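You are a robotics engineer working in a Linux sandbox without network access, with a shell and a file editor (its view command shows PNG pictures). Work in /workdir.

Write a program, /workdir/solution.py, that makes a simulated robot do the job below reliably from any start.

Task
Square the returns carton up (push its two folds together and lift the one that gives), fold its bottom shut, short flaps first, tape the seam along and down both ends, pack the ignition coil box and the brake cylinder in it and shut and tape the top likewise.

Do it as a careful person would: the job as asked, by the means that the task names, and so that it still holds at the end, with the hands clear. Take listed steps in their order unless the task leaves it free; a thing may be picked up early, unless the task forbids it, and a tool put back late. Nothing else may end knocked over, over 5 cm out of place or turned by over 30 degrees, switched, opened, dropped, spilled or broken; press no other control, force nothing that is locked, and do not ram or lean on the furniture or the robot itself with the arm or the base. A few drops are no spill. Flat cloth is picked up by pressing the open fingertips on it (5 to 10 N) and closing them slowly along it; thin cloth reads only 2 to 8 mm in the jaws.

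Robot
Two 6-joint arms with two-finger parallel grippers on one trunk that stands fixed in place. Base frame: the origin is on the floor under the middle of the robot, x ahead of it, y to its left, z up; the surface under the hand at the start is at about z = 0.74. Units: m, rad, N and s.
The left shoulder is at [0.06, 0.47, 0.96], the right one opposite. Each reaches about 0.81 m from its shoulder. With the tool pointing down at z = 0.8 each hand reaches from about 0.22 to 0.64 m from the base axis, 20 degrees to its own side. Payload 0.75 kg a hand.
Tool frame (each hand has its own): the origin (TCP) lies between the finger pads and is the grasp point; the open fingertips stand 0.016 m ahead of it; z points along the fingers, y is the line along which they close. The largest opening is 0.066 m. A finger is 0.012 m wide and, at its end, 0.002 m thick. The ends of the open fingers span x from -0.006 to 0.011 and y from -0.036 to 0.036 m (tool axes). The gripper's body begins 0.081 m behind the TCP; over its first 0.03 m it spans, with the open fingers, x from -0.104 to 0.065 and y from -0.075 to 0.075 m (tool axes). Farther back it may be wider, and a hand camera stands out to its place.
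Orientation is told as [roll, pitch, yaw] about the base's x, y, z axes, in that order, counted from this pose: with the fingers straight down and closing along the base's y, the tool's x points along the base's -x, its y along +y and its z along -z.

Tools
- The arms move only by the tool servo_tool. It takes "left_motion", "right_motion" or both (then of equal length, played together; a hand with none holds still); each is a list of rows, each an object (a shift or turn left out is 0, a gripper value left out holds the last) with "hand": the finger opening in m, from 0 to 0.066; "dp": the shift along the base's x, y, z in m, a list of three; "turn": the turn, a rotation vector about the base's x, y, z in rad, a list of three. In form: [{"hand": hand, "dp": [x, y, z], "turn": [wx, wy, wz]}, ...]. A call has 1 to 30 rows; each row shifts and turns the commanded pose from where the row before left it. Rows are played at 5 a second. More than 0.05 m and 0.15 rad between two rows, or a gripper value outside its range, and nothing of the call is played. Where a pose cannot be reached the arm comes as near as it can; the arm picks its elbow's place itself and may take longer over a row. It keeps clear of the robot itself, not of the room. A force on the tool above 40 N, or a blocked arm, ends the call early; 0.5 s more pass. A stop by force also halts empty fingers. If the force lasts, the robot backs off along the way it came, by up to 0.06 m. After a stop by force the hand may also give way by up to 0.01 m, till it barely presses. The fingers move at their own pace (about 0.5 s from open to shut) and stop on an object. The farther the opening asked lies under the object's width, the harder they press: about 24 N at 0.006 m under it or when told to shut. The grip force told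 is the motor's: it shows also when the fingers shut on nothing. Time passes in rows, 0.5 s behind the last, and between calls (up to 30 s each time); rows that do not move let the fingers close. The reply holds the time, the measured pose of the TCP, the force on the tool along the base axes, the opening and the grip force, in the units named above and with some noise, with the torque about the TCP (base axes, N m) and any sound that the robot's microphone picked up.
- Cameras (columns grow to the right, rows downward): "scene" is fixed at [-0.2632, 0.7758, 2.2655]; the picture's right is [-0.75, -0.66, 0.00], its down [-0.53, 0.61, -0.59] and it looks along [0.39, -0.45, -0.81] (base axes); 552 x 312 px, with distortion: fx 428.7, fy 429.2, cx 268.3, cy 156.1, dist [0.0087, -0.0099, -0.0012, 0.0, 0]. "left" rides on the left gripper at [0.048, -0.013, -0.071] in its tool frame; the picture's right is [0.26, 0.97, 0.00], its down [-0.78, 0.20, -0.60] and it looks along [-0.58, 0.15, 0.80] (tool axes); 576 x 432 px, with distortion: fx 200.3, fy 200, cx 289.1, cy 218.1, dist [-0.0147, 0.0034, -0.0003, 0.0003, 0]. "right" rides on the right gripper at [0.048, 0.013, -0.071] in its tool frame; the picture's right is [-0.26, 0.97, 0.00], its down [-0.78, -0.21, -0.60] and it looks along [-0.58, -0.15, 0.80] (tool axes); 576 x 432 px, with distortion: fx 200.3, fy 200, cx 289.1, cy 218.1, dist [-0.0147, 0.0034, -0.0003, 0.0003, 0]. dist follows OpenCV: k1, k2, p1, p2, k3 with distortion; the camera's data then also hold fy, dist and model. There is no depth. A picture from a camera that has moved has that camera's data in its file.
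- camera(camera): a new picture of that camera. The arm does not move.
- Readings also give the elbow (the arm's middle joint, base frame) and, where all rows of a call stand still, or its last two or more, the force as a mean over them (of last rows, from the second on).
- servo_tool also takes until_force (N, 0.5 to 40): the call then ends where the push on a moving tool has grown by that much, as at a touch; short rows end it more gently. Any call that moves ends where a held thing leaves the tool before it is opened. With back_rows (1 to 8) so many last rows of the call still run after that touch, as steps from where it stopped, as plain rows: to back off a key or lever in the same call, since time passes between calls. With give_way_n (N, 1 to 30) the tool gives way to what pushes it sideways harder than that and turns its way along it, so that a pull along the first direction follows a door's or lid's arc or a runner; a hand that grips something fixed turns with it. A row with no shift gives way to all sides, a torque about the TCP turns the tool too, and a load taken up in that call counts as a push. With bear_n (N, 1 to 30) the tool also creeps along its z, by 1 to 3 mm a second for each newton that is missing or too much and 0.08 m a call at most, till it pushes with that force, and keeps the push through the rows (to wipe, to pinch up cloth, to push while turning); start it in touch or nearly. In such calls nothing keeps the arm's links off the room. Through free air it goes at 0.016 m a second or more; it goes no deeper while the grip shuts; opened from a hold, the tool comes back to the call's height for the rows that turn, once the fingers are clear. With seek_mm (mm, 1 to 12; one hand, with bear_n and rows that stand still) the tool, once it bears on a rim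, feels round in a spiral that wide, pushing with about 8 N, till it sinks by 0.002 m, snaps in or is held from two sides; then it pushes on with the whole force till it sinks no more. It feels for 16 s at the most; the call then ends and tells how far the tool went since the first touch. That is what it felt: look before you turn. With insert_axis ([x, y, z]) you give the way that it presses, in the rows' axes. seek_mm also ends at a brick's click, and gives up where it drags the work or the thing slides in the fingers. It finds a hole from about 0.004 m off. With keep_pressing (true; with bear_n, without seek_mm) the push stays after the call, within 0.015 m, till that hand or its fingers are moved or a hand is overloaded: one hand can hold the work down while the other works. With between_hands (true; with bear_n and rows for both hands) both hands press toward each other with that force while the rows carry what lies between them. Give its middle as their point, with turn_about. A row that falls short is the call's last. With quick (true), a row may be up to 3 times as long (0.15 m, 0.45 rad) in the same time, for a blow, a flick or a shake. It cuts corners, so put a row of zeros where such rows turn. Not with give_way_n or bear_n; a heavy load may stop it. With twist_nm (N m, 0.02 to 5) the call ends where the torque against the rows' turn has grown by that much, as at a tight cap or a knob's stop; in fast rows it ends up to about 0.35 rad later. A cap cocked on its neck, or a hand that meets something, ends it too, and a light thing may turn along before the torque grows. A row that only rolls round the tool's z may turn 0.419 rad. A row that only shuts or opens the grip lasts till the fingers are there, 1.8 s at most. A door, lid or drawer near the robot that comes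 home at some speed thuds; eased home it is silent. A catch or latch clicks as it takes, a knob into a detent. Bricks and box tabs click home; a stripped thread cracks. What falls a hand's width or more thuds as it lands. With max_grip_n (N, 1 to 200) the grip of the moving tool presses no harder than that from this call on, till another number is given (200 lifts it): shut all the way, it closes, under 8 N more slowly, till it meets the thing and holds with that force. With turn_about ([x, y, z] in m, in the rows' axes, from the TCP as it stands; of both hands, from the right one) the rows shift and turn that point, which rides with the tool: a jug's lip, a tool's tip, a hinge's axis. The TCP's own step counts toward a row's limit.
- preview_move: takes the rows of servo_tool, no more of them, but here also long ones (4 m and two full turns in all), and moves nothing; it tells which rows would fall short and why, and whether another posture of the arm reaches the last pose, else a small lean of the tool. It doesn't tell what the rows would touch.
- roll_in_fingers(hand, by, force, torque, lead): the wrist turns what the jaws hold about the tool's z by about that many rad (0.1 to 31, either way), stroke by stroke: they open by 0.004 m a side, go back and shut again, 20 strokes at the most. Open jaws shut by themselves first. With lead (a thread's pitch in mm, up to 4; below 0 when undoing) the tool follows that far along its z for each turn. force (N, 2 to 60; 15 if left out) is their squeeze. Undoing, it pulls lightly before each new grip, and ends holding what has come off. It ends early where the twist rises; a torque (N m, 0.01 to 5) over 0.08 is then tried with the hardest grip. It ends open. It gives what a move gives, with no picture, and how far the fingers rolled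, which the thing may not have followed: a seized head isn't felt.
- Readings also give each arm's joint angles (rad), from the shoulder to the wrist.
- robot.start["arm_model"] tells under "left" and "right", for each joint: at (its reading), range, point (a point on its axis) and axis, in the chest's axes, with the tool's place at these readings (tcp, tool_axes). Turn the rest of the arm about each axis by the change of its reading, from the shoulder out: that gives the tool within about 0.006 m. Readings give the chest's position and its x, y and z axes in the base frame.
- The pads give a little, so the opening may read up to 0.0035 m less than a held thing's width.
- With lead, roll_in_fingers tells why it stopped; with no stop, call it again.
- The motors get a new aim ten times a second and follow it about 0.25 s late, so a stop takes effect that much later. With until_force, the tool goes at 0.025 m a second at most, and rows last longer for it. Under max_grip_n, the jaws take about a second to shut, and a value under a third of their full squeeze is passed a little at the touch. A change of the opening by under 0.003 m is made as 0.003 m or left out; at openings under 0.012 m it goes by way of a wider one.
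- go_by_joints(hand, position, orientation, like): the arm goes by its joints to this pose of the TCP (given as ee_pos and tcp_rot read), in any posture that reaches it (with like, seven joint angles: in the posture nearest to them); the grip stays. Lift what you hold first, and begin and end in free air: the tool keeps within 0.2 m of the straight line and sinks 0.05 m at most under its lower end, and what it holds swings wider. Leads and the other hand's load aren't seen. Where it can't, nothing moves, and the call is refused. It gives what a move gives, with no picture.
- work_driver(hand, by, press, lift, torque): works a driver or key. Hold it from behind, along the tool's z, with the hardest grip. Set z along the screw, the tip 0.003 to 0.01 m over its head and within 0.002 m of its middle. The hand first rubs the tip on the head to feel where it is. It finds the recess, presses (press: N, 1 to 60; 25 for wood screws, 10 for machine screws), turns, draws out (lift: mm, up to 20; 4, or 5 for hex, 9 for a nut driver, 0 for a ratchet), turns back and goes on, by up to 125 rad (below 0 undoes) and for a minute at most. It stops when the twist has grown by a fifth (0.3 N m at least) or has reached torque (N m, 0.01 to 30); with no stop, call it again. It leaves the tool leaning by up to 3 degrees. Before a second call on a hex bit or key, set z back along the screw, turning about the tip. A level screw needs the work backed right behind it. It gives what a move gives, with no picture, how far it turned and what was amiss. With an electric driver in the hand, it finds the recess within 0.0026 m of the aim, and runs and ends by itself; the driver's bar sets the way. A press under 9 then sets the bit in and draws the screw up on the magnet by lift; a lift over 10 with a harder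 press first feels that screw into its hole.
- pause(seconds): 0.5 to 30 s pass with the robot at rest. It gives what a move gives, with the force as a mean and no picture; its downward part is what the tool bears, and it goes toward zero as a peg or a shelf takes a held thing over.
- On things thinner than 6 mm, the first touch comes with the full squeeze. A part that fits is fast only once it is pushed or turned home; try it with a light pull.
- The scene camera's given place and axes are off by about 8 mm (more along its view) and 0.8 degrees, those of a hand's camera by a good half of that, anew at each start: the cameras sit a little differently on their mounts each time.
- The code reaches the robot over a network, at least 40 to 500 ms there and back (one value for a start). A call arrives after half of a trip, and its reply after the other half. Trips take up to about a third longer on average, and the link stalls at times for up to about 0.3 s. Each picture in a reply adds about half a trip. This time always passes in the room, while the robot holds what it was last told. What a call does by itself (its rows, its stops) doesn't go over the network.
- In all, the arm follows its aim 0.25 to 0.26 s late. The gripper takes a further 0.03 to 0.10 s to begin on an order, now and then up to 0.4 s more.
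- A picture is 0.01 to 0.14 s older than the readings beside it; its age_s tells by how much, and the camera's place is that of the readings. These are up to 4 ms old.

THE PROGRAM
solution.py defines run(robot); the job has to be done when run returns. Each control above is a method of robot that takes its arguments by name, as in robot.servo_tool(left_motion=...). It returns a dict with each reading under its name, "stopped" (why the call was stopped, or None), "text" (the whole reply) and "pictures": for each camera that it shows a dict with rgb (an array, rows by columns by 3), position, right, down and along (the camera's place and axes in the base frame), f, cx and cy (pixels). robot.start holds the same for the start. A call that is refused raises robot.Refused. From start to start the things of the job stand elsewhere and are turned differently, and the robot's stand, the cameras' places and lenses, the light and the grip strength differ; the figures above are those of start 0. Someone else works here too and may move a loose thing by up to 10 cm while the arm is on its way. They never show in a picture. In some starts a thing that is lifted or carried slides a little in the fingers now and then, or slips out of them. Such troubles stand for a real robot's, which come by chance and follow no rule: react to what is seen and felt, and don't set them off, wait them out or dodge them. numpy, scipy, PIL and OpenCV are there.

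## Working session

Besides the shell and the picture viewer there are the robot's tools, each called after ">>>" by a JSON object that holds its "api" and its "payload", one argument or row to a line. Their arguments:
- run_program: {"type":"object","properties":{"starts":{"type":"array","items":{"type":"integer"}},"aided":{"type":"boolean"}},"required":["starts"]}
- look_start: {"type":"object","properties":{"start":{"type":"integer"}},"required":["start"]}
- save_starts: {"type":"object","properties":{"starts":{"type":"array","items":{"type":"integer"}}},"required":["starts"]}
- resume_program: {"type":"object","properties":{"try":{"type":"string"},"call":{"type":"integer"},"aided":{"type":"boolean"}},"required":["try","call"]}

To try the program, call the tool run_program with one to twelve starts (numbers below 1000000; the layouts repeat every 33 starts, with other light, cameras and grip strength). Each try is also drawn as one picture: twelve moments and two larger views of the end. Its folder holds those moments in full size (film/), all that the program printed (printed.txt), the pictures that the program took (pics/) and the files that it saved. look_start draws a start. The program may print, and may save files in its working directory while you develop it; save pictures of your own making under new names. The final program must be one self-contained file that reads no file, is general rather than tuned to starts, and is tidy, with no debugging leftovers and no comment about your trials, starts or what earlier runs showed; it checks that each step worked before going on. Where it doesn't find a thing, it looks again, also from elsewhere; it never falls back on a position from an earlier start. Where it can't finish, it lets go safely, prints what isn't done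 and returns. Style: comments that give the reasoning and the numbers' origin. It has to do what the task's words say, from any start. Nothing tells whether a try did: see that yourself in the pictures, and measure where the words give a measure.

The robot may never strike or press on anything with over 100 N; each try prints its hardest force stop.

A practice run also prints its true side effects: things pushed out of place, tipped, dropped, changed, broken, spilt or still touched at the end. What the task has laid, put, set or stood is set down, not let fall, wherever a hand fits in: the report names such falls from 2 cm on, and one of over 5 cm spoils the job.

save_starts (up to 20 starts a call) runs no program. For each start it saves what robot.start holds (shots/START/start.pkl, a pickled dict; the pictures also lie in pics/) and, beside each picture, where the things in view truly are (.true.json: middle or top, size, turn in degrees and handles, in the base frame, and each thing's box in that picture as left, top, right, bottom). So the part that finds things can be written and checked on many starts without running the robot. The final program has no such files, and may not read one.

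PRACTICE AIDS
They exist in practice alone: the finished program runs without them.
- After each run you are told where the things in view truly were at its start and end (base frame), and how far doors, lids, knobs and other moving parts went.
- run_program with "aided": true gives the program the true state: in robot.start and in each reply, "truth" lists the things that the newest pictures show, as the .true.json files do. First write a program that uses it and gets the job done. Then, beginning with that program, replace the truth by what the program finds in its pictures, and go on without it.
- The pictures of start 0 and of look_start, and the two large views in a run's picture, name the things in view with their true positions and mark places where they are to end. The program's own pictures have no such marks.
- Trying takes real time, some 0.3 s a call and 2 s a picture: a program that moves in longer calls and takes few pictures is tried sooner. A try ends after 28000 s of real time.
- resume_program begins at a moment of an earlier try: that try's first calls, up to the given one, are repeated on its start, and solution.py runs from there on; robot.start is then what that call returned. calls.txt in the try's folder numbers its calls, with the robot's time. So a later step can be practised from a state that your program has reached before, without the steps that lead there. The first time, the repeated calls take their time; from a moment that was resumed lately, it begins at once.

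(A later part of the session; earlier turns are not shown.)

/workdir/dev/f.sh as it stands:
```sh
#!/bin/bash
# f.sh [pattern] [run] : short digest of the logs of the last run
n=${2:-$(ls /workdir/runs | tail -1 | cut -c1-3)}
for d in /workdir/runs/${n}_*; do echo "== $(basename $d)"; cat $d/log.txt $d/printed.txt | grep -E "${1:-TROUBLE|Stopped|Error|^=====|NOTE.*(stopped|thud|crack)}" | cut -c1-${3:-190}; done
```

>>> {"api": "run_program", "payload": {
  "starts": [0,1,2,3,4,5,6,7],
  "aided": true
}}

```text
start 0: the program ran to its end; ended at 2032 s after 892 calls; force stops 3, the hardest at 40 N; side effects: none; picture: runs/092_start0/film.png
truly, at the start (base frame, m): returns carton middle [0.352, -0.065, 0.742], turned -90.0 degrees; ignition coil box middle [0.461, 0.373, 0.767], turned -166.0 degrees; returns carton inside top [0.307, -0.065, 0.828], turned -90.0 degrees; brake cylinder middle [0.409, 0.245, 0.763], turned 80.0 degrees; returns carton left wall middle [0.352, -0.03, 0.749], turned to 2.0 degrees (shut 90.0, open 0.0); returns carton left bottom flap middle [0.262, -0.03, 0.749], turned to 0.0 degrees (shut 90.0, open 0.0); returns carton front bottom flap middle [0.258, -0.065, 0.742], turned to 0.0 degrees (shut 90.0, open 0.0); returns carton left top flap middle [0.442, -0.03, 0.749], turned to 0.0 degrees (shut 90.0, open 0.0); returns carton front top flap middle [0.446, -0.065, 0.742], turned to 0.0 degrees (shut 90.0, open 0.0); returns carton back wall middle [0.352, -0.235, 0.752], turned to 178.0 degrees (shut 90.0, open 0.0); returns carton back bottom flap middle [0.258, -0.235, 0.752], turned to 0.0 degrees (shut 90.0, open 0.0); returns carton back top flap middle [0.446, -0.235, 0.752], turned to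 0.0 degrees (shut 90.0, open 0.0); carton leaflet middle [0.682, -0.15, 0.873], turned -90.0 degrees
truly, at the end (base frame, m): returns carton middle [0.45, -0.206, 0.792], turned -85.0 degrees; returns carton right top flap middle [0.371, -0.292, 0.837], turned to 92.7 degrees (shut 90.0, open 0.0); returns carton right wall middle [0.374, -0.335, 0.792], turned to 90.3 degrees (shut 90.0, open 0.0); returns carton back top flap middle [0.32, -0.217, 0.843], turned to 90.4 degrees (shut 90.0, open 0.0); returns carton front top flap middle [0.407, -0.21, 0.843], turned to 90.3 degrees (shut 90.0, open 0.0); returns carton back wall middle [0.277, -0.221, 0.792], turned to 89.7 degrees (shut 90.0, open 0.0); returns carton left top flap middle [0.355, -0.135, 0.836], turned to 94.8 degrees (shut 90.0, open 0.0); returns carton left wall middle [0.352, -0.092, 0.792], turned to 90.3 degrees (shut 90.0, open 0.0)
truly, parts that move: returns carton left wall turns from 90 (shut) to 0 (open) degrees: 2 at the start, 2 to 135 on the way, 90.3 at the end; returns carton left bottom flap turns from 90 (shut) to 0 (open) degrees: 0 at the start, 0 to 153.1 on the way, 89.7 at the end; returns carton front bottom flap turns from 90 (shut) to 0 (open) degrees: 0 at the start, 0 to 90.6 on the way, 90 at the end; returns carton left top flap turns from 90 (shut) to 0 (open) degrees: 0 at the start, -1.1 to 156 on the way, 94.8 at the end; returns carton front top flap turns from 90 (shut) to 0 (open) degrees: 0 at the start, -47.8 to 90.6 on the way, 90.3 at the end; returns carton back wall turns from 90 (shut) to 0 (open) degrees: 178 at the start, 45 to 178 on the way, 89.7 at the end; returns carton back bottom flap turns from 90 (shut) to 0 (open) degrees: 0 at the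 start, -1.2 to 90.5 on the way, 90 at the end; returns carton back top flap turns from 90 (shut) to 0 (open) degrees: 0 at the start, -44.2 to 90.6 on the way, 90.4 at the end

start 1: the program ran to its end; ended at 643 s after 327 calls; force stops 2, the hardest at 45 N; side effects: none; picture: runs/092_start1/film.png
truly, at the start (base frame, m): returns carton middle [0.323, -0.015, 0.742], turned -65.0 degrees; ignition coil box middle [0.54, 0.191, 0.767], turned -119.0 degrees; returns carton inside top [0.283, -0.034, 0.828], turned -65.0 degrees; brake cylinder middle [0.342, 0.187, 0.763], turned -175.0 degrees; returns carton back wall middle [0.396, -0.169, 0.752], turned to 178.0 degrees (shut 90.0, open 0.0); returns carton back bottom flap middle [0.311, -0.209, 0.752], turned to 0.0 degrees (shut 90.0, open 0.0); returns carton front bottom flap middle [0.238, -0.055, 0.742], turned to 0.0 degrees (shut 90.0, open 0.0); returns carton back top flap middle [0.481, -0.128, 0.752], turned to 0.0 degrees (shut 90.0, open 0.0); returns carton left wall middle [0.308, 0.017, 0.749], turned to 2.0 degrees (shut 90.0, open 0.0); returns carton left bottom flap middle [0.227, -0.022, 0.749], turned to 0.0 degrees (shut 90.0, open 0.0); returns carton front top flap middle [0.408, 0.025, 0.742], turned to 0.0 degrees (shut 90.0, open 0.0); returns carton left top flap middle [0.389, 0.055, 0.749], turned to 0.0 degrees (shut 90.0, open 0.0); carton leaflet middle [0.687, -0.186, 0.873], turned -98.0 degrees
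truly, at the end (base frame, m): returns carton middle [0.326, 0.309, 0.742], turned -75.0 degrees; ignition coil box middle [0.573, 0.261, 0.767], turned -157.0 degrees; returns carton inside top [0.283, 0.298, 0.828], turned -75.0 degrees; brake cylinder middle [0.506, 0.338, 0.763], turned -178.0 degrees; returns carton left top flap middle [0.402, 0.375, 0.783], turned to 0.6 degrees (shut 90.0, open 0.0); returns carton left wall middle [0.314, 0.353, 0.783], turned to 26.5 degrees (shut 90.0, open 0.0); returns carton left bottom flap middle [0.228, 0.33, 0.782], turned to 1.3 degrees (shut 90.0, open 0.0); returns carton front top flap middle [0.417, 0.333, 0.742], turned to 0.0 degrees (shut 90.0, open 0.0); returns carton back top flap middle [0.455, 0.186, 0.821], turned to 0.6 degrees (shut 90.0, open 0.0); returns carton back wall middle [0.364, 0.162, 0.821], turned to 153.6 degrees (shut 90.0, open 0.0); returns carton front bottom flap middle [0.235, 0.286, 0.742], turned to 0.1 degrees (shut 90.0, open 0.0); returns carton back bottom flap middle [0.273, 0.139, 0.821], turned to 0.5 degrees (shut 90.0, open 0.0); red tape gun middle [0.458, -0.67, 0.769], turned 10.0 degrees
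truly, parts that move: returns carton back wall turns from 90 (shut) to 0 (open) degrees: 178 at the start, 89.2 to 178 on the way, 153.6 at the end; returns carton back bottom flap turns from 90 (shut) to 0 (open) degrees: 0 at the start, 0 to 0.5 on the way, 0.5 at the end; returns carton front bottom flap turns from 90 (shut) to 0 (open) degrees: 0 at the start, 0 to 0.9 on the way, 0.1 at the end; returns carton back top flap turns from 90 (shut) to 0 (open) degrees: 0 at the start, 0 to 0.6 on the way, 0.6 at the end; returns carton left wall turns from 90 (shut) to 0 (open) degrees: 2 at the start, 2 to 90.8 on the way, 26.5 at the end; returns carton left bottom flap turns from 90 (shut) to 0 (open) degrees: 0 at the start, 0 to 3.6 on the way, 1.3 at the end; returns carton front top flap turns from 90 (shut) to 0 (open) degrees: 0 at the start, 0 to 1.3 on the way, 0 at the end; returns carton left top flap turns from 90 (shut) to 0 (open) degrees: 0 at the start, 0 to 0.9 on the way, 0.6 at the end
Stopped, since a hand met nothing where it should have touched. Not done: squaring the carton, standing it bottom up, shutting and taping the bottom, turning it upright, spreading the top flaps, packing the brake cylinder, packing the ignition coil box, shutting and taping the top

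start 2: the program ran to its end; ended at 751 s after 329 calls; force stops 2, the hardest at 40 N; side effects: none; picture: runs/092_start2/film.png
truly, at the start (base frame, m): ignition coil box middle [0.499, 0.161, 0.767], turned -40.0 degrees; returns carton inside top [0.268, -0.162, 0.828], turned -71.0 degrees; brake cylinder middle [0.626, 0.211, 0.763], turned 146.0 degrees; returns carton front top flap middle [0.399, -0.117, 0.742], turned to 0.0 degrees (shut 90.0, open 0.0); returns carton left top flap middle [0.384, -0.085, 0.749], turned to 0.0 degrees (shut 90.0, open 0.0); returns carton left wall middle [0.299, -0.115, 0.749], turned to 2.0 degrees (shut 90.0, open 0.0); returns carton back top flap middle [0.454, -0.278, 0.752], turned to 0.0 degrees (shut 90.0, open 0.0); returns carton back wall middle [0.365, -0.308, 0.752], turned to 178.0 degrees (shut 90.0, open 0.0); returns carton front bottom flap middle [0.221, -0.178, 0.742], turned to 0.0 degrees (shut 90.0, open 0.0); returns carton left bottom flap middle [0.214, -0.144, 0.749], turned to 0.0 degrees (shut 90.0, open 0.0); returns carton back bottom flap middle [0.277, -0.339, 0.752], turned to 0.0 degrees (shut 90.0, open 0.0); carton leaflet middle [0.65, -0.244, 0.873], turned -77.0 degrees
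truly, at the end (base frame, m): returns carton middle [0.314, 0.291, 0.742], turned -83.0 degrees; ignition coil box middle [0.485, 0.261, 0.767], turned 93.0 degrees; returns carton inside top [0.27, 0.286, 0.829], turned -83.0 degrees; brake cylinder middle [0.626, 0.211, 0.763], turned 146.0 degrees; returns carton left top flap middle [0.398, 0.345, 0.782], turned to -0.8 degrees (shut 90.0, open 0.0); returns carton left wall middle [0.309, 0.334, 0.782], turned to 25.1 degrees (shut 90.0, open 0.0); returns carton left bottom flap middle [0.22, 0.324, 0.781], turned to 1.2 degrees (shut 90.0, open 0.0); returns carton front top flap middle [0.407, 0.302, 0.742], turned to 0.7 degrees (shut 90.0, open 0.0); returns carton back top flap middle [0.425, 0.149, 0.818], turned to 0.3 degrees (shut 90.0, open 0.0); returns carton back wall middle [0.332, 0.138, 0.818], turned to 154.9 degrees (shut 90.0, open 0.0); returns carton front bottom flap middle [0.221, 0.28, 0.742], turned to -0.1 degrees (shut 90.0, open 0.0); returns carton back bottom flap middle [0.238, 0.127, 0.818], turned to 0.4 degrees (shut 90.0, open 0.0); carton leaflet middle [0.651, -0.244, 0.873], turned -77.0 degrees
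truly, parts that move: returns carton front top flap turns from 90 (shut) to 0 (open) degrees: 0 at the start, 0 to 1.5 on the way, 0.7 at the end; returns carton left top flap turns from 90 (shut) to 0 (open) degrees: 0 at the start, -1 to 0 on the way, -0.8 at the end; returns carton left wall turns from 90 (shut) to 0 (open) degrees: 2 at the start, 2 to 90.3 on the way, 25.1 at the end; returns carton back top flap turns from 90 (shut) to 0 (open) degrees: 0 at the start, 0 to 0.3 on the way, 0.3 at the end; returns carton back wall turns from 90 (shut) to 0 (open) degrees: 178 at the start, 89.7 to 178 on the way, 154.9 at the end; returns carton front bottom flap turns from 90 (shut) to 0 (open) degrees: 0 at the start, -0.1 to 0.6 on the way, -0.1 at the end; returns carton left bottom flap turns from 90 (shut) to 0 (open) degrees: 0 at the start, -1.1 to 3.9 on the way, 1.2 at the end; returns carton back bottom flap turns from 90 (shut) to 0 (open) degrees: 0 at the start, 0 to 0.4 on the way, 0.4 at the end
Stopped, since a hand met nothing where it should have touched. Not done: squaring the carton, standing it bottom up, shutting and taping the bottom, turning it upright, spreading the top flaps, packing the brake cylinder, packing the ignition coil box, shutting and taping the top

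start 3: the program ran to its end; ended at 652 s after 287 calls; force stops 3, the hardest at 40 N; side effects: returns left bottom is still touched; picture: runs/092_start3/film.png
truly, at the start (base frame, m): ignition coil box middle [0.704, 0.193, 0.767], turned -130.0 degrees; returns carton inside top [0.321, -0.162, 0.828], turned -94.0 degrees; brake cylinder middle [0.317, 0.132, 0.763], turned -172.0 degrees; returns carton left wall middle [0.368, -0.13, 0.749], turned to 2.0 degrees (shut 90.0, open 0.0); returns carton back wall middle [0.353, -0.335, 0.752], turned to 178.0 degrees (shut 90.0, open 0.0); returns carton front bottom flap middle [0.272, -0.159, 0.742], turned to 0.0 degrees (shut 90.0, open 0.0); returns carton left bottom flap middle [0.278, -0.124, 0.749], turned to 0.0 degrees (shut 90.0, open 0.0); returns carton back bottom flap middle [0.26, -0.328, 0.752], turned to 0.0 degrees (shut 90.0, open 0.0); returns carton front top flap middle [0.459, -0.172, 0.742], turned to 0.0 degrees (shut 90.0, open 0.0); returns carton left top flap middle [0.458, -0.137, 0.749], turned to 0.0 degrees (shut 90.0, open 0.0); returns carton back top flap middle [0.447, -0.342, 0.752], turned to 0.0 degrees (shut 90.0, open 0.0); carton leaflet middle [0.726, -0.273, 0.873], turned -89.0 degrees
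truly, at the end (base frame, m): ignition coil box middle [0.704, 0.193, 0.767], turned -130.0 degrees; returns carton inside top [0.254, 0.301, 0.828], turned -76.0 degrees; brake cylinder middle [0.493, 0.285, 0.763], turned 172.0 degrees; returns carton left top flap middle [0.381, 0.369, 0.78], turned to -0.3 degrees (shut 90.0, open 0.0); returns carton left wall middle [0.294, 0.347, 0.771], turned to 16.3 degrees (shut 90.0, open 0.0); returns carton front top flap middle [0.397, 0.331, 0.757], turned to 1.2 degrees (shut 90.0, open 0.0); returns carton left bottom flap middle [0.208, 0.324, 0.762], turned to -0.3 degrees (shut 90.0, open 0.0); returns carton back top flap middle [0.431, 0.176, 0.821], turned to 0.2 degrees (shut 90.0, open 0.0); returns carton back wall middle [0.34, 0.152, 0.811], turned to 163.7 degrees (shut 90.0, open 0.0); returns carton front bottom flap middle [0.217, 0.284, 0.738], turned to 1.3 degrees (shut 90.0, open 0.0); returns carton back bottom flap middle [0.25, 0.129, 0.801], turned to 0.4 degrees (shut 90.0, open 0.0)
truly, parts that move: returns carton left wall turns from 90 (shut) to 0 (open) degrees: 2 at the start, 2 to 92 on the way, 16.3 at the end; returns carton back wall turns from 90 (shut) to 0 (open) degrees: 178 at the start, 88 to 178 on the way, 163.7 at the end; returns carton front bottom flap turns from 90 (shut) to 0 (open) degrees: 0 at the start, 0 to 2.3 on the way, 1.3 at the end; returns carton left bottom flap turns from 90 (shut) to 0 (open) degrees: 0 at the start, -1 to 0 on the way, -0.3 at the end; returns carton back bottom flap turns from 90 (shut) to 0 (open) degrees: 0 at the start, 0 to 0.4 on the way, 0.4 at the end; returns carton front top flap turns from 90 (shut) to 0 (open) degrees: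 0 at the start, 0 to 1.6 on the way, 1.2 at the end; returns carton left top flap turns from 90 (shut) to 0 (open) degrees: 0 at the start, -0.6 to 2.6 on the way, -0.3 at the end; returns carton back top flap turns from 90 (shut) to 0 (open) degrees: 0 at the start, 0 to 0.2 on the way, 0.2 at the end
Stopped, since the carton is not found. Not done: squaring the carton, standing it bottom up, shutting and taping the bottom, turning it upright, spreading the top flaps, packing the brake cylinder, packing the ignition coil box, shutting and taping the top

start 4: the program ran to its end; ended at 651 s after 319 calls; force stops 3, the hardest at 40 N; side effects: none; picture: runs/092_start4/film.png
truly, at the start (base frame, m): ignition coil box middle [0.608, 0.241, 0.767], turned 120.0 degrees; returns carton inside top [0.372, -0.168, 0.828], turned -111.0 degrees; brake cylinder middle [0.375, 0.157, 0.763], turned 0.0 degrees; returns carton left bottom flap middle [0.342, -0.119, 0.749], turned to 0.0 degrees (shut 90.0, open 0.0); returns carton front bottom flap middle [0.326, -0.151, 0.742], turned to 0.0 degrees (shut 90.0, open 0.0); returns carton left wall middle [0.426, -0.151, 0.749], turned to 2.0 degrees (shut 90.0, open 0.0); returns carton back bottom flap middle [0.266, -0.31, 0.752], turned to 0.0 degrees (shut 90.0, open 0.0); returns carton back wall middle [0.353, -0.343, 0.752], turned to 178.0 degrees (shut 90.0, open 0.0); returns carton left top flap middle [0.51, -0.183, 0.749], turned to 0.0 degrees (shut 90.0, open 0.0); returns carton front top flap middle [0.501, -0.218, 0.742], turned to 0.0 degrees (shut 90.0, open 0.0); returns carton back top flap middle [0.441, -0.376, 0.752], turned to 0.0 degrees (shut 90.0, open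 0.0)
truly, at the end (base frame, m): returns carton middle [0.314, 0.331, 0.742], turned -85.0 degrees; ignition coil box middle [0.608, 0.241, 0.767], turned 120.0 degrees; returns carton inside top [0.27, 0.327, 0.828], turned -85.0 degrees; brake cylinder middle [0.484, 0.283, 0.763], turned 71.0 degrees; returns carton left wall middle [0.31, 0.378, 0.788], turned to 29.8 degrees (shut 90.0, open 0.0); returns carton left top flap middle [0.4, 0.385, 0.787], turned to 0.5 degrees (shut 90.0, open 0.0); returns carton left bottom flap middle [0.221, 0.37, 0.787], turned to 0.5 degrees (shut 90.0, open 0.0); returns carton back wall middle [0.326, 0.184, 0.83], turned to 150.2 degrees (shut 90.0, open 0.0); returns carton back top flap middle [0.42, 0.192, 0.83], turned to 0.4 degrees (shut 90.0, open 0.0); returns carton front top flap middle [0.408, 0.339, 0.742], turned to 0.3 degrees (shut 90.0, open 0.0); returns carton back bottom flap middle [0.233, 0.176, 0.83], turned to 0.4 degrees (shut 90.0, open 0.0); returns carton front bottom flap middle [0.221, 0.323, 0.742], turned to 0.7 degrees (shut 90.0, open 0.0); returns carton right bottom flap middle [0.241, 0.13, 0.784], turned to 0.0 degrees (shut 90.0, open 0.0)
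truly, parts that move: returns carton left bottom flap turns from 90 (shut) to 0 (open) degrees: 0 at the start, 0 to 0.5 on the way, 0.5 at the end; returns carton front bottom flap turns from 90 (shut) to 0 (open) degrees: 0 at the start, 0 to 1.1 on the way, 0.7 at the end; returns carton left wall turns from 90 (shut) to 0 (open) degrees: 2 at the start, 2 to 93.7 on the way, 29.8 at the end; returns carton back bottom flap turns from 90 (shut) to 0 (open) degrees: 0 at the start, 0 to 0.4 on the way, 0.4 at the end; returns carton back wall turns from 90 (shut) to 0 (open) degrees: 178 at the start, 86.3 to 178 on the way, 150.2 at the end; returns carton left top flap turns from 90 (shut) to 0 (open) degrees: 0 at the start, 0 to 0.5 on the way, 0.5 at the end; returns carton front top flap turns from 90 (shut) to 0 (open) degrees: 0 at the start, 0 to 0.9 on the way, 0.3 at the end; returns carton back top flap turns from 90 (shut) to 0 (open) degrees: 0 at the start, 0 to 0.4 on the way, 0.4 at the end
Stopped, since a hand met nothing where it should have touched. Not done: squaring the carton, standing it bottom up, shutting and taping the bottom, turning it upright, spreading the top flaps, packing the brake cylinder, packing the ignition coil box, shutting and taping the top

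start 5: the program ran to its end; ended at 578 s after 288 calls; force stops 2, the hardest at 40 N; side effects: none; picture: runs/092_start5/film.png
truly, at the start (base frame, m): returns carton middle [0.324, -0.128, 0.742], turned -95.0 degrees; ignition coil box middle [0.553, 0.152, 0.767], turned -76.0 degrees; returns carton inside top [0.28, -0.124, 0.828], turned -95.0 degrees; brake cylinder middle [0.297, 0.09, 0.763], turned -83.0 degrees; returns carton left wall middle [0.327, -0.093, 0.749], turned to 2.0 degrees (shut 90.0, open 0.0); returns carton front top flap middle [0.418, -0.136, 0.742], turned to 0.0 degrees (shut 90.0, open 0.0); returns carton back top flap middle [0.403, -0.306, 0.752], turned to 0.0 degrees (shut 90.0, open 0.0); returns carton left top flap middle [0.417, -0.101, 0.749], turned to 0.0 degrees (shut 90.0, open 0.0); returns carton back wall middle [0.309, -0.297, 0.752], turned to 178.0 degrees (shut 90.0, open 0.0); returns carton left bottom flap middle [0.238, -0.085, 0.749], turned to 0.0 degrees (shut 90.0, open 0.0); returns carton right top flap middle [0.396, -0.34, 0.745], turned to -0.0 degrees (shut 90.0, open 0.0); returns carton right wall middle [0.306, -0.333, 0.745], turned to 2.0 degrees (shut 90.0, open 0.0); returns carton front bottom flap middle [0.231, -0.12, 0.742], turned to 0.0 degrees (shut 90.0, open 0.0); returns carton back bottom flap middle [0.216, -0.289, 0.752], turned to 0.0 degrees (shut 90.0, open 0.0); returns carton right bottom flap middle [0.217, -0.324, 0.745], turned to -0.0 degrees (shut 90.0, open 0.0); carton leaflet middle [0.695, -0.247, 0.873], turned -90.0 degrees
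truly, at the end (base frame, m): returns carton middle [0.325, 0.296, 0.742], turned -82.0 degrees; ignition coil box middle [0.553, 0.152, 0.767], turned -76.0 degrees; returns carton inside top [0.281, 0.29, 0.828], turned -82.0 degrees; brake cylinder middle [0.66, 0.237, 0.763], turned 0.0 degrees; returns carton left top flap middle [0.408, 0.357, 0.79], turned to -0.6 degrees (shut 90.0, open 0.0); returns carton left wall middle [0.319, 0.344, 0.79], turned to 31.7 degrees (shut 90.0, open 0.0); returns carton left bottom flap middle [0.23, 0.333, 0.79], turned to -0.5 degrees (shut 90.0, open 0.0); returns carton back wall middle [0.345, 0.153, 0.835], turned to 148.3 degrees (shut 90.0, open 0.0); returns carton back top flap middle [0.438, 0.166, 0.835], turned to 0.4 degrees (shut 90.0, open 0.0); returns carton front top flap middle [0.418, 0.309, 0.742], turned to 0.6 degrees (shut 90.0, open 0.0); returns carton back bottom flap middle [0.252, 0.14, 0.835], turned to 0.4 degrees (shut 90.0, open 0.0); returns carton front bottom flap middle [0.232, 0.284, 0.742], turned to 0.1 degrees (shut 90.0, open 0.0); returns carton right top flap middle [0.44, 0.117, 0.787], turned to 0.0 degrees (shut 90.0, open 0.0); returns carton right wall middle [0.351, 0.105, 0.787], turned to 31.7 degrees (shut 90.0, open 0.0)
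truly, parts that move: returns carton left wall turns from 90 (shut) to 0 (open) degrees: 2 at the start, 2 to 94 on the way, 31.7 at the end; returns carton front top flap turns from 90 (shut) to 0 (open) degrees: 0 at the start, 0 to 1.7 on the way, 0.6 at the end; returns carton back top flap turns from 90 (shut) to 0 (open) degrees: 0 at the start, 0 to 0.4 on the way, 0.4 at the end; returns carton left top flap turns from 90 (shut) to 0 (open) degrees: 0 at the start, -1.1 to 0 on the way, -0.6 at the end; returns carton back wall turns from 90 (shut) to 0 (open) degrees: 178 at the start, 86.1 to 178 on the way, 148.3 at the end; returns carton left bottom flap turns from 90 (shut) to 0 (open) degrees: 0 at the start, -1.2 to 0 on the way, -0.5 at the end; returns carton right top flap turns from 90 (shut) to 0 (open) degrees: -0 at the start, -0 to -0 on the way, 0 at the end; returns carton right wall turns from 90 (shut) to 0 (open) degrees: 2 at the start, 2 to 93.9 on the way, 31.7 at the end
Stopped, since a hand met nothing where it should have touched. Not done: squaring the carton, standing it bottom up, shutting and taping the bottom, turning it upright, spreading the top flaps, packing the brake cylinder, packing the ignition coil box, shutting and taping the top

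start 6: the program ran to its end; ended at 777 s after 344 calls; force stops 2, the hardest at 41 N; side effects: none; picture: runs/092_start6/film.png
truly, at the start (base frame, m): returns carton middle [0.292, -0.022, 0.742], turned -81.0 degrees; ignition coil box middle [0.59, 0.384, 0.767], turned 70.0 degrees; returns carton inside top [0.248, -0.029, 0.828], turned -81.0 degrees; brake cylinder middle [0.419, 0.368, 0.763], turned 177.0 degrees; returns carton left top flap middle [0.375, 0.028, 0.749], turned to 0.0 degrees (shut 90.0, open 0.0); returns carton front top flap middle [0.385, -0.006, 0.742], turned to 0.0 degrees (shut 90.0, open 0.0); returns carton left wall middle [0.287, 0.013, 0.749], turned to 2.0 degrees (shut 90.0, open 0.0); returns carton left bottom flap middle [0.198, -0.002, 0.749], turned to 0.0 degrees (shut 90.0, open 0.0); returns carton back top flap middle [0.413, -0.174, 0.752], turned to 0.0 degrees (shut 90.0, open 0.0); returns carton front bottom flap middle [0.2, -0.037, 0.742], turned to 0.0 degrees (shut 90.0, open 0.0); returns carton back wall middle [0.32, -0.189, 0.752], turned to 178.0 degrees (shut 90.0, open 0.0); returns carton right top flap middle [0.415, -0.209, 0.745], turned to -0.0 degrees (shut 90.0, open 0.0); returns carton right wall middle [0.326, -0.224, 0.745], turned to 2.0 degrees (shut 90.0, open 0.0); returns carton back bottom flap middle [0.228, -0.205, 0.752], turned to 0.0 degrees (shut 90.0, open 0.0); returns carton right bottom flap middle [0.237, -0.239, 0.745], turned to -0.0 degrees (shut 90.0, open 0.0); carton leaflet middle [0.623, -0.199, 0.873], turned -101.0 degrees
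truly, at the end (base frame, m): returns carton middle [0.357, 0.387, 0.77], turned -83.0 degrees; ignition coil box middle [0.59, 0.384, 0.767], turned 70.0 degrees; returns carton inside top [0.315, 0.361, 0.854], turned -83.0 degrees; returns carton left wall middle [0.353, 0.419, 0.809], turned to 18.4 degrees (shut 90.0, open 0.0); returns carton left bottom flap middle [0.263, 0.407, 0.81], turned to -0.6 degrees (shut 90.0, open 0.0); returns carton left top flap middle [0.442, 0.43, 0.809], turned to -0.3 degrees (shut 90.0, open 0.0); returns carton front bottom flap middle [0.264, 0.375, 0.771], turned to 0.9 degrees (shut 90.0, open 0.0); returns carton front top flap middle [0.45, 0.399, 0.771], turned to 0.9 degrees (shut 90.0, open 0.0); returns carton back wall middle [0.378, 0.219, 0.788], turned to 161.6 degrees (shut 90.0, open 0.0); red tape gun middle [0.45, -0.542, 0.769], turned -3.0 degrees; returns carton back bottom flap middle [0.285, 0.207, 0.787], turned to 0.6 degrees (shut 90.0, open 0.0); returns carton back top flap middle [0.471, 0.231, 0.787], turned to 0.5 degrees (shut 90.0, open 0.0); carton leaflet middle [0.623, -0.199, 0.873], turned -101.0 degrees
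truly, parts that move: returns carton left top flap turns from 90 (shut) to 0 (open) degrees: 0 at the start, -1 to 1.8 on the way, -0.3 at the end; returns carton front top flap turns from 90 (shut) to 0 (open) degrees: 0 at the start, 0 to 1.3 on the way, 0.9 at the end; returns carton left wall turns from 90 (shut) to 0 (open) degrees: 2 at the start, 2 to 92.2 on the way, 18.4 at the end; returns carton left bottom flap turns from 90 (shut) to 0 (open) degrees: 0 at the start, -0.9 to 0 on the way, -0.6 at the end; returns carton back top flap turns from 90 (shut) to 0 (open) degrees: 0 at the start, 0 to 0.8 on the way, 0.5 at the end; returns carton front bottom flap turns from 90 (shut) to 0 (open) degrees: 0 at the start, 0 to 1.4 on the way, 0.9 at the end; returns carton back wall turns from 90 (shut) to 0 (open) degrees: 178 at the start, 87.8 to 178 on the way, 161.6 at the end; returns carton right top flap turns from 90 (shut) to 0 (open) degrees: -0 at the start, -0.2 to 0.5 on the way, 0.5 at the end
Stopped, since the carton is not found. Not done: squaring the carton, standing it bottom up, shutting and taping the bottom, turning it upright, spreading the top flaps, packing the brake cylinder, packing the ignition coil box, shutting and taping the top

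start 7: the program ran to its end; ended at 904 s after 434 calls; force stops 5, the hardest at 46 N; side effects: returns coil on the floor; returns cylinder on the floor; picture: runs/092_start7/film.png
truly, at the start (base frame, m): ignition coil box middle [0.473, 0.193, 0.767], turned -48.0 degrees; returns carton inside top [0.354, -0.112, 0.828], turned -108.0 degrees; brake cylinder middle [0.341, 0.281, 0.763], turned -71.0 degrees; returns carton left bottom flap middle [0.322, -0.065, 0.749], turned to 0.0 degrees (shut 90.0, open 0.0); returns carton front bottom flap middle [0.307, -0.097, 0.742], turned to 0.0 degrees (shut 90.0, open 0.0); returns carton left wall middle [0.407, -0.092, 0.749], turned to 2.0 degrees (shut 90.0, open 0.0); returns carton back bottom flap middle [0.255, -0.258, 0.752], turned to 0.0 degrees (shut 90.0, open 0.0); returns carton back wall middle [0.344, -0.287, 0.752], turned to 178.0 degrees (shut 90.0, open 0.0); returns carton left top flap middle [0.493, -0.12, 0.749], turned to 0.0 degrees (shut 90.0, open 0.0); returns carton front top flap middle [0.486, -0.155, 0.742], turned to 0.0 degrees (shut 90.0, open 0.0); returns carton back top flap middle [0.434, -0.316, 0.752], turned to 0.0 degrees (shut 90.0, open 0.0)
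truly, at the end (base frame, m): returns carton middle [0.406, 0.362, 0.742], turned -93.0 degrees; ignition coil box middle [0.615, 0.461, 0.027], turned -19.0 degrees; returns carton inside top [0.361, 0.364, 0.828], turned -93.0 degrees; returns carton left bottom flap middle [0.318, 0.414, 0.788], turned to 0.2 degrees (shut 90.0, open 0.0); returns carton left wall middle [0.408, 0.409, 0.788], turned to 30.4 degrees (shut 90.0, open 0.0); returns carton back bottom flap middle [0.305, 0.22, 0.831], turned to 0.9 degrees (shut 90.0, open 0.0); returns carton back wall middle [0.398, 0.216, 0.832], turned to 149.6 degrees (shut 90.0, open 0.0); returns carton left top flap middle [0.498, 0.404, 0.787], turned to 1.3 degrees (shut 90.0, open 0.0); returns carton front bottom flap middle [0.312, 0.367, 0.742], turned to 0.6 degrees (shut 90.0, open 0.0); returns carton back top flap middle [0.492, 0.211, 0.831], turned to 0.7 degrees (shut 90.0, open 0.0); returns carton right bottom flap middle [0.306, 0.172, 0.785], turned to -0.4 degrees (shut 90.0, open 0.0)
truly, parts that move: returns carton left bottom flap turns from 90 (shut) to 0 (open) degrees: 0 at the start, 0 to 0.2 on the way, 0.2 at the end; returns carton front bottom flap turns from 90 (shut) to 0 (open) degrees: 0 at the start, 0 to 1.5 on the way, 0.6 at the end; returns carton left wall turns from 90 (shut) to 0 (open) degrees: 2 at the start, 2 to 91.9 on the way, 30.4 at the end; returns carton back bottom flap turns from 90 (shut) to 0 (open) degrees: 0 at the start, 0 to 0.9 on the way, 0.9 at the end; returns carton back wall turns from 90 (shut) to 0 (open) degrees: 178 at the start, 88.1 to 178 on the way, 149.6 at the end; returns carton left top flap turns from 90 (shut) to 0 (open) degrees: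 0 at the start, 0 to 5.5 on the way, 1.3 at the end; returns carton front top flap turns from 90 (shut) to 0 (open) degrees: 0 at the start, 0 to 1.2 on the way, 0.2 at the end; returns carton back top flap turns from 90 (shut) to 0 (open) degrees: 0 at the start, 0 to 0.7 on the way, 0.7 at the end
Stopped, since a hand met nothing where it should have touched. Not done: squaring the carton, standing it bottom up, shutting and taping the bottom, turning it upright, spreading the top flaps, packing the brake cylinder, packing the ignition coil box, shutting and taping the top
```

```bash
cd /workdir/runs; for s in 0 1 5; do echo == $s; grep -n -m16 -E 'overfold' 092_start$s/loud.txt | cut -c1-150; done; cd ../dev; ./f.sh 'TROUBLE|NOTE.*stopped' 092 170 | head -30
```

```text
== 0
155:#174 overfold>fingertips_down L(353,59,757) e0,1,-1 F-4,5,4 w0 l(348,-42,784) W27 b:l0,f0,b0 t:l0,r0,f0,b0
159:#178 square_up>overfold L(356,52,754) e4,3,0 F-4,6,5 w0 l(348,-42,784) W27 b:l0,f0,b0 t:l0,r0,f0,b0
160:#179 overfold>travel R(346,-399,865) e-1,-1,2 F2,-2,3 w66 l(348,-42,784) W27 b:l0,f0,b0 t:l0,r0,f0,b0
161:#180 square_up>overfold R(349,-356,822) e1,-1,1 F2,0,2 w66 l(348,-42,784) W27 b:l0,f0,b0 t:l0,r0,f0,b0
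162:#181 square_up>overfold R(349,-245,904) e0,0,0 F0,-3,-5 w66 l(349,6,824) W67.8 b:l0,f0,b0 t:l0,r0,f0,b0
164:#182 square_up>overfold R(363,-216,906) e0,0,0 F2,-2,1 w66 l(353,23,829) W79.5 b:l0,f0,b0 t:l0,r0,f2,b0
181:#196 overfold>fingertips_down L(405,76,759) e0,-1,0 F-4,4,3 w0 l(384,-20,785) W28.1 b:l0,r0,f1,b0 t:l-1,r0,f1,b0
186:#201 square_up>overfold L(405,69,755) e1,-1,0 F-6,5,4 w0 l(384,-20,785) W28.1 b:l0,r0,f1,b0 t:l-1,r0,f1,b0
187:#202 overfold>travel R(317,-368,867) e0,0,0 F1,0,3 w66 l(384,-20,785) W28.1 b:l0,r0,f1,b0 t:l-1,r0,f1,b0
188:#203 square_up>overfold R(324,-328,825) e-1,-1,1 F-4,-1,2 w66 l(384,-20,785) W28.1 b:l0,r0,f1,b0 t:l-1,r0,f1,b0
189:#204 square_up>overfold R(346,-219,904) e0,1,0 F-6,-5,1 w66 l(394,26,825) W69.4 b:l0,r0,f1,b0 t:l-1,r0,f1,b0
191:#205 square_up>overfold R(367,-186,905) e0,0,0 F1,-3,2 w66 l(404,49,828) W80.9 b:l0,r0,f1,b0 t:l-1,r0,f1,b0
207:#219 overfold>fingertips_down L(438,150,765) e4,-1,6 F-8,5,13 w0 c(389,-62,788) y-11.4 W31.1 b:l0,r0,f0,b0 t:l-1,r0,f0,b0
210:#222 square_up>overfold L(434,143,764) e2,0,-2 F-6,4,2 w0 c(389,-62,788) y-11.4 W31.1 b:l0,r0,f0,b0 t:l-1,r0,f0,b0
211:#223 overfold>travel R(346,-291,873) e-1,-1,0 F2,0,4 w66 c(389,-62,788) y-11.4 W31.1 b:l0,r0,f0,b0 t:l-1,r0,f0,b0
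212:#224 square_up>overfold R(355,-249,830) e1,-1,-1 F-4,-1,3 w66 c(389,-62,788) y-11.4 W31.1 b:l0,r0,f0,b0 t:l-1,r0,f0,b0
== 1
138:#159 overfold>fingertips_down L(365,41,759) e1,1,1 F-4,5,3 w0 l(368,-55,782) W25.7 b:l0,r0,f0,b0 t:l0,r0,f0,b0
142:#163 square_up>overfold L(364,33,756) e0,1,-1 F-5,6,4 w0 l(368,-55,782) W25.7 b:l0,r0,f0,b0 t:l0,r0,f0,b0
143:#164 overfold>travel R(359,-418,859) e0,-1,0 F2,-1,3 w66 l(368,-55,782) W25.7 b:l0,r0,f0,b0 t:l0,r0,f0,b0
144:#165 square_up>overfold R(360,-375,817) e0,0,0 F1,0,3 w66 l(368,-55,782) W25.7 b:l0,r0,f0,b0 t:l0,r0,f0,b0
145:#166 square_up>overfold R(360,-263,904) e0,0,0 F0,-2,-4 w66 l(369,-9,824) W68.3 b:l0,r0,f0,b0 t:l0,r0,f0,b0
146:#167 square_up>overfold R(372,-231,902) e10,-21,-4 F-10,-25,22 w67 l(375,10,827) W78.1 b:l0,r0,f0,b0 t:l0,r0,f0,b0
147:#168 square_up>overfold R(374,-231,903) e12,-21,-3 F-9,-24,23 w67 l(375,10,827) W78.2 b:l0,r0,f0,b0 t:l0,r0,f0,b0
148:#169 square_up>overfold L(366,74,797) e2,2,1 F5,-4,-5 w0 l(369,43,820) W62.9 b:l0,r0,f0,b0 t:l0,r0,f0,b0
149:#170 square_up>overfold L(366,170,896) e1,-2,0 F7,-4,-4 w0 l(369,49,814) W53.2 b:l0,r0,f0,b0 t:l0,r0,f0,b0
150:#171 square_up>overfold R(355,-109,855) e-7,-4,-15 F-6,-7,1 w66 l(368,168,786) W20.3 b:l0,r0,f0,b0 t:l1,r0,f0,b0
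151:#172 square_up>overfold R(356,-109,856) e-7,-4,-15 F-5,-6,1 w66 l(368,168,786) W20.3 b:l0,r0,f0,b0 t:l1,r0,f0,b0
152:#173 square_up>overfold R(361,-198,905) e0,-1,-2 F7,3,-2 w66 l(368,166,783) W26.3 b:l0,r0,f0,b0 t:l1,r0,f0,b0
153:#174 square_up>overfold R(362,-227,913) e1,1,0 F7,2,-3 w66 l(368,166,783) W26.3 b:l0,r0,f0,b0 t:l1,r0,f0,b0
154:#175 square_up>overfold R(362,-279,963) e2,-1,1 F0,2,-4 w66 l(368,166,783) W26.3 b:l0,r0,f0,b0 t:l1,r0,f0,b0
163:#183 overfold>fingertips_down L(365,263,758) e0,0,0 F-5,2,4 w0 c(366,45,782) y-0.7 W26.3 b:l0,r0,f0,b0 t:l1,r0,f0,b0
168:#188 square_up>overfold L(365,262,754) e0,7,-1 F-9,11,12 w0 c(366,45,782) y-0.7 W26.3 b:l0,r0,f0,b0 t:l1,r0,f0,b0
== 5
138:#160 overfold>fingertips_down L(358,51,759) e1,1,0 F-3,4,4 w0 c(352,-170,780) y-1.7 W25 b:l0,r0,f0,b0 t:l0,r0,f0,b0
143:#165 square_up>overfold L(358,42,754) e1,1,0 F-4,5,3 w0 c(352,-170,780) y-1.7 W25 b:l0,r0,f0,b0 t:l0,r0,f0,b0
144:#166 overfold>travel R(345,-409,859) e-1,0,1 F1,0,3 w66 c(352,-170,780) y-1.7 W25 b:l0,r0,f0,b0 t:l0,r0,f0,b0
145:#167 square_up>overfold R(346,-366,816) e-1,0,1 F1,0,3 w66 c(352,-170,780) y-1.7 W25 b:l0,r0,f0,b0 t:l0,r0,f0,b0
146:#168 square_up>overfold R(352,-254,904) e3,-1,1 F0,-2,-5 w66 c(354,-124,822) y-1.2 W67.3 b:l0,r0,f0,b0 t:l0,r0,f0,b0
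148:#169 square_up>overfold R(363,-225,904) e0,0,0 F-2,-5,3 w66 c(362,-108,828) y0.9 W78.8 b:l0,r0,f0,b0 t:l0,r0,f1,b0
165:#183 overfold>fingertips_down L(342,62,760) e1,0,1 F-3,3,3 w0 c(378,-153,784) y9.7 W28.1 b:l-1,r0,f1,b0 t:l-1,r0,f1,b0
170:#188 square_up>overfold L(342,54,754) e0,0,0 F-3,3,3 w0 c(378,-153,784) y9.7 W28.1 b:l-1,r0,f1,b0 t:l-1,r0,f1,b0
171:#189 overfold>travel R(416,-386,867) e-1,0,1 F1,0,3 w66 c(378,-153,784) y9.7 W28.1 b:l-1,r0,f1,b0 t:l-1,r0,f1,b0
172:#190 square_up>overfold R(411,-345,824) e1,-1,0 F2,-1,3 w66 c(378,-153,784) y9.7 W28.1 b:l-1,r0,f1,b0 t:l-1,r0,f1,b0
173:#191 square_up>overfold R(392,-236,904) e0,0,0 F1,-1,-3 w66 c(372,-110,823) y9.7 W68.1 b:l-1,r0,f1,b0 t:l-1,r0,f1,b0
174:#192 square_up>overfold R(397,-208,902) e14,-23,-4 F-7,-23,24 w66 c(376,-94,827) y11.6 W78.1 b:l-1,r0,f1,b0 t:l-1,r0,f1,b0
175:#193 square_up>overfold R(398,-207,903) e15,-22,-4 F-4,-21,23 w66 c(376,-94,827) y11.6 W78.2 b:l-1,r0,f1,b0 t:l-1,r0,f1,b0
176:#194 square_up>overfold L(337,93,795) e1,-1,1 F4,-4,-5 w0 c(369,-73,826) y10.4 W76.4 b:l-1,r0,f1,b0 t:l-1,r0,f1,b0
177:#195 square_up>overfold L(317,193,894) e-1,1,0 F5,-4,-4 w0 c(369,-73,826) y10.4 W76.5 b:l-1,r0,f1,b0 t:l-1,r0,f1,b0
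179:#196 square_up>overfold R(385,-110,914) e0,0,0 F2,2,1 w66 c(368,13,823) y9.2 W68.3 b:l-1,r0,f1,b0 t:l-1,r0,f1,b0
== 092_start0
  NOTE #182 ['stopped in row 10 (right hand): the force on the tool passed its limit at 40 N'] w 0,66
!! TROUBLE square_up a move was cut short (stopped in row 10 (right hand): the force on the tool passed its limit at 40 N (the readings are from after the stop); the comm
  NOTE #205 ['stopped in row 10 (right hand): the force on the tool passed its limit at 40 N'] w 0,66
!! TROUBLE square_up a move was cut short (stopped in row 10 (right hand): the force on the tool passed its limit at 40 N (the readings are from after the stop); the comm
  NOTE #304 ['stopped in row 2 (right hand): the force on the tool passed its limit at 40 N'] w 0,0
!! TROUBLE crease_flaps a move was cut short (stopped in row 2 (right hand): the force on the tool passed its limit at 40 N (the readings are from after the stop); the co
!! TROUBLE lay_strip a move was cut short (out of reach)
== 092_start1
  NOTE #192 ['stopped in row 10 (right hand): the force on the tool passed its limit at 40 N'] w 0,66
!! TROUBLE square_up a move was cut short (stopped in row 10 (right hand): the force on the tool passed its limit at 40 N (the readings are from after the stop); the comm
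!! TROUBLE square_up the right hand cannot reach [0.37 0.11 0.89]
  NOTE #236 ['stopped in row 1 (left hand): the force on the tool passed its limit at 45 N'] w 0,0
!! TROUBLE square_up a move was cut short (stopped in row 1 (left hand): the force on the tool passed its limit at 45 N (the readings are from after the stop); the comman
!! TROUBLE square_up the right hand cannot reach [0.36 0.14 0.91]
!! TROUBLE square_up a hand met nothing where it should have touched
!! TROUBLE square_up a hand met nothing where it should have touched
!! TROUBLE square_up a hand met nothing where it should have touched
== 092_start2
  NOTE #212 ['stopped in row 10 (right hand): the force on the tool passed its limit at 40 N'] w 0,66
!! TROUBLE square_up a move was cut short (stopped in row 10 (right hand): the force on the tool passed its limit at 40 N (the readings are from after the stop); the comm
  NOTE #239 ['stopped in row 15 (right hand): the force on the tool passed its limit at 40 N'] w 0,66
!! TROUBLE square_up a move was cut short (stopped in row 15 (right hand): the force on the tool passed its limit at 40 N (the readings are from after the stop); the comm
!! TROUBLE square_up a hand met nothing where it should have touched
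!! TROUBLE square_up a hand met nothing where it should have touched
!! TROUBLE square_up a hand met nothing where it should have touched
== 092_start3
  NOTE #82 ['stopped in row 2 (left hand): the force on the tool passed its limit at 40 N'] w 37,0
!! TROUBLE clear_table a move was cut short (stopped in row 2 (left hand): the force on the tool passed its limit at 40 N (the readings are from after the stop); the comm
  NOTE #182 ['stopped in row 16 (right hand): the force on the tool passed its limit at 40 N'] w 0,66
```

View /workdir/runs/092_start0/film.png

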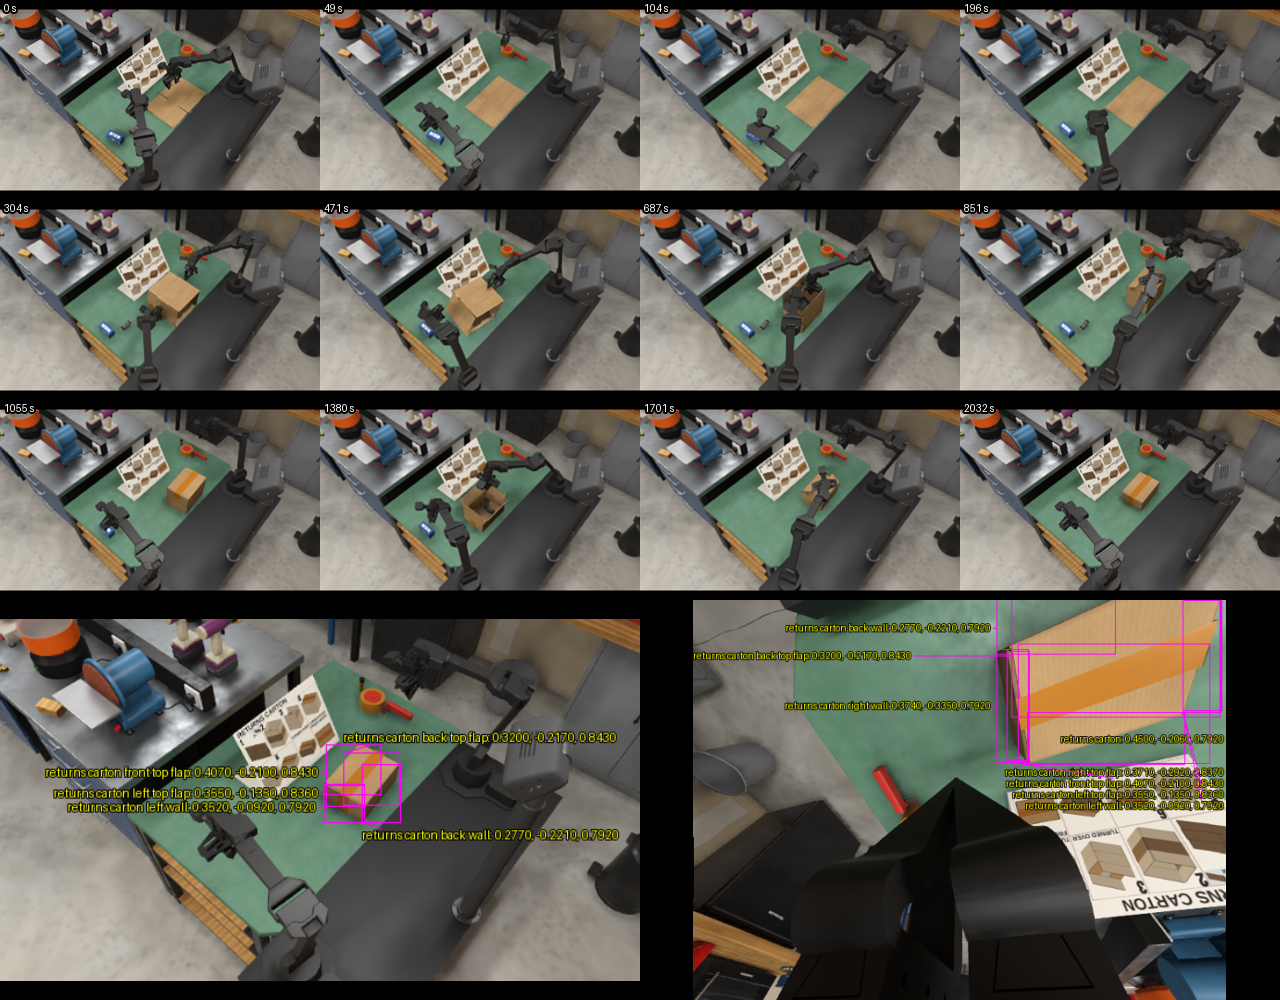

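```bash
cd /workdir/runs; sed -n '/===== 4/,$p' 092_start0/log.txt | grep -vE 'fold [-0-9]|see_carton|model|  find|^- |hardest press' | cut -c1-170 | head -70; grep -E '^#(30[0-4]) ' 092_start0/loud.txt | cut -c1-200;  grep -E '^#(7[6-9]|8[0-3]) ' 092_start3/loud.txt | cut -c1-200
```

```text
===== 4 standing it bottom up
===== 5 shutting and taping the bottom
  NOTE #304 ['stopped in row 2 (right hand): the force on the tool passed its limit at 40 N'] w 0,0
!! TROUBLE crease_flaps a move was cut short (stopped in row 2 (right hand): the force on the tool passed its limit at 40 N (the readings are from after the stop); the co
  still there tape gun 0.91 3501
  see_grasp [ 35.4  -5.5 -11.    0.6] 0.56
   gun   p35.3 s0.3 tip 7,2,0 w21.8 roller 18,-77,115 th72
  see_grasp [ 35.   -5.7 -11.   -0.5] 0.53
   gun   p34.4 s-1.2 tip 7,2,0 w21.8 roller 1,-82,120 th73
  tape .....::################# #### ....
  tape .....::################# #### ####
  tape ...::################### #### ####
  tape ...::################### #### ####
  tape ######################## #### ####
===== 6 turning it upright
===== 7 spreading the top flaps
===== 8 packing the brake cylinder
  see_packed brake cylinder [ 0.2727 -0.1163  1.6667] 0.0
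  plan brake cylinder [  0.4888   0.2648 100.5296] (array([ 0.3333, -0.0387,  0.3579]), np.float64(0.0072), array([ 0.  , -0.17, -0.98]))
  still there brake cylinder 0.87 1048
  see_packed brake cylinder [ 0.3279 -0.0394  0.9897] 0.83
===== 9 packing the ignition coil box
  see_packed ignition coil box [ 0.2998 -0.0872 70.    ] -0.86
  plan ignition coil box [ 0.5462  0.3779 -1.628 ] (array([0.3588, 0.0182, 0.1705]), np.float64(0.0158), array([ 0.,  0., -1.]))
  still there ignition coil box 0.87 1845
  see_packed ignition coil box [0.3643 0.0101 5.05  ] 0.44
===== 10 shutting and taping the top
  still there tape gun 0.88 3491
  see_grasp [39.7 -1.9 -9.5  0.8] 0.65
   gun   p38.7 s0.0 tip 8,3,4 w21.8 roller -2,-78,116 th73
  see_grasp [40.2 -7.1 -9.3  0.3] 0.67
   gun   p39.2 s-1.0 tip 3,2,4 w21.8 roller -4,-80,113 th73
  NOTE #804 ["left hand out of reach, approached as far as the arm can: row 7 (row 7: the arm would meet the robot's body; short by 0.004 m and 0.0 rad)"]
!! TROUBLE lay_strip a move was cut short (out of reach)
  see_grasp [39.9 -6.8 -9.7  0.4] 0.66
   gun   p39.3 s-0.9 tip 3,2,4 w21.8 roller -5,-84,116 th73
  tape ..###################### #### ....
  tape ..###################### #### ####
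  tape ..###################### #### ####
  tape ..###################### #### ####
  tape ::###################### #### ####
  tape ######################## #### ####
===== 11 end
#300 fold_short_flaps>fold_pair L(345,87,949) e4,6,-6 F-5,10,2 w0 R(351,-87,949) e7,-7,-5 F-4,-11,3 w0 c(338,-1,876) y0.7 W88.2 b:l79,r78,f0,b0 t:l-1,r0,f0,b0
#301 fold_short_flaps>fold_pair L(347,80,927) e6,5,-3 F-3,8,3 w0 R(360,-83,942) e16,-8,13 F-6,-13,16 w0 c(344,1,876) y2.1 W89 b:l109,r89,f0,b1 t:l-1,r0,f-1,b3
#302 fold_short_flaps>fold_pair L(345,83,911) e4,2,1 F-3,5,4 w0 R(366,-91,937) e22,-11,28 F-9,-15,28 w0 c(344,1,876) y2.1 W89.2 b:l129,r99,f0,b-1 t:l-1,r0,f-1,b3
#303 fold_short_flaps>fold_pair L(341,89,901) e0,-1,1 F5,-11,2 w0 R(365,-93,936) e21,-4,36 F6,10,36 w0 c(344,1,876) y2.1 W89.2 b:l141,r103,f0,b0 t:l-1,r0,f-1,b3
#304 fold_short_flaps>fold_pair L(338,90,900) e0,0,0 F-4,4,0 w0 R(365,-94,938) e0,0,0 F-4,-3,3 w0 c(342,2,876) y2.1 W88.5 b:l142,r101,f0,b-1 t:l-1,r0,f0,b2
#77 move_part>settle L(323,131,860) e1,0,1 F-1,2,1 w50 i(704,193,767)y-130 b(317,132,763)y-172
#78 move_part>settle L(323,131,860) e1,0,1 F-1,0,1 w50 i(704,193,767)y-130 b(317,132,763)y-172
#79 move_part>settle L(323,131,860) e1,-1,1 F1,-1,2 w50 i(704,193,767)y-130 b(317,132,763)y-172
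#80 move_part>settle L(323,131,859) e1,-1,0 F3,-3,1 w50 i(704,193,767)y-130 b(317,132,763)y-172
#81 move_aside>move_part L(319,133,768) e-4,2,-1 F1,-1,2 w50 i(704,193,767)y-130 b(317,132,763)y-172
#82 move_aside>move_part L(319,133,768) e0,0,0 F-1,1,0 w37 i(704,193,767)y-130 b(318,132,763)y-172
#83 retreat>retreat L(319,133,768) e0,0,0 F1,-3,-4 w37 l(368,-130,749) W2 b:l0,f0,b0 t:l0,f0,b0
```

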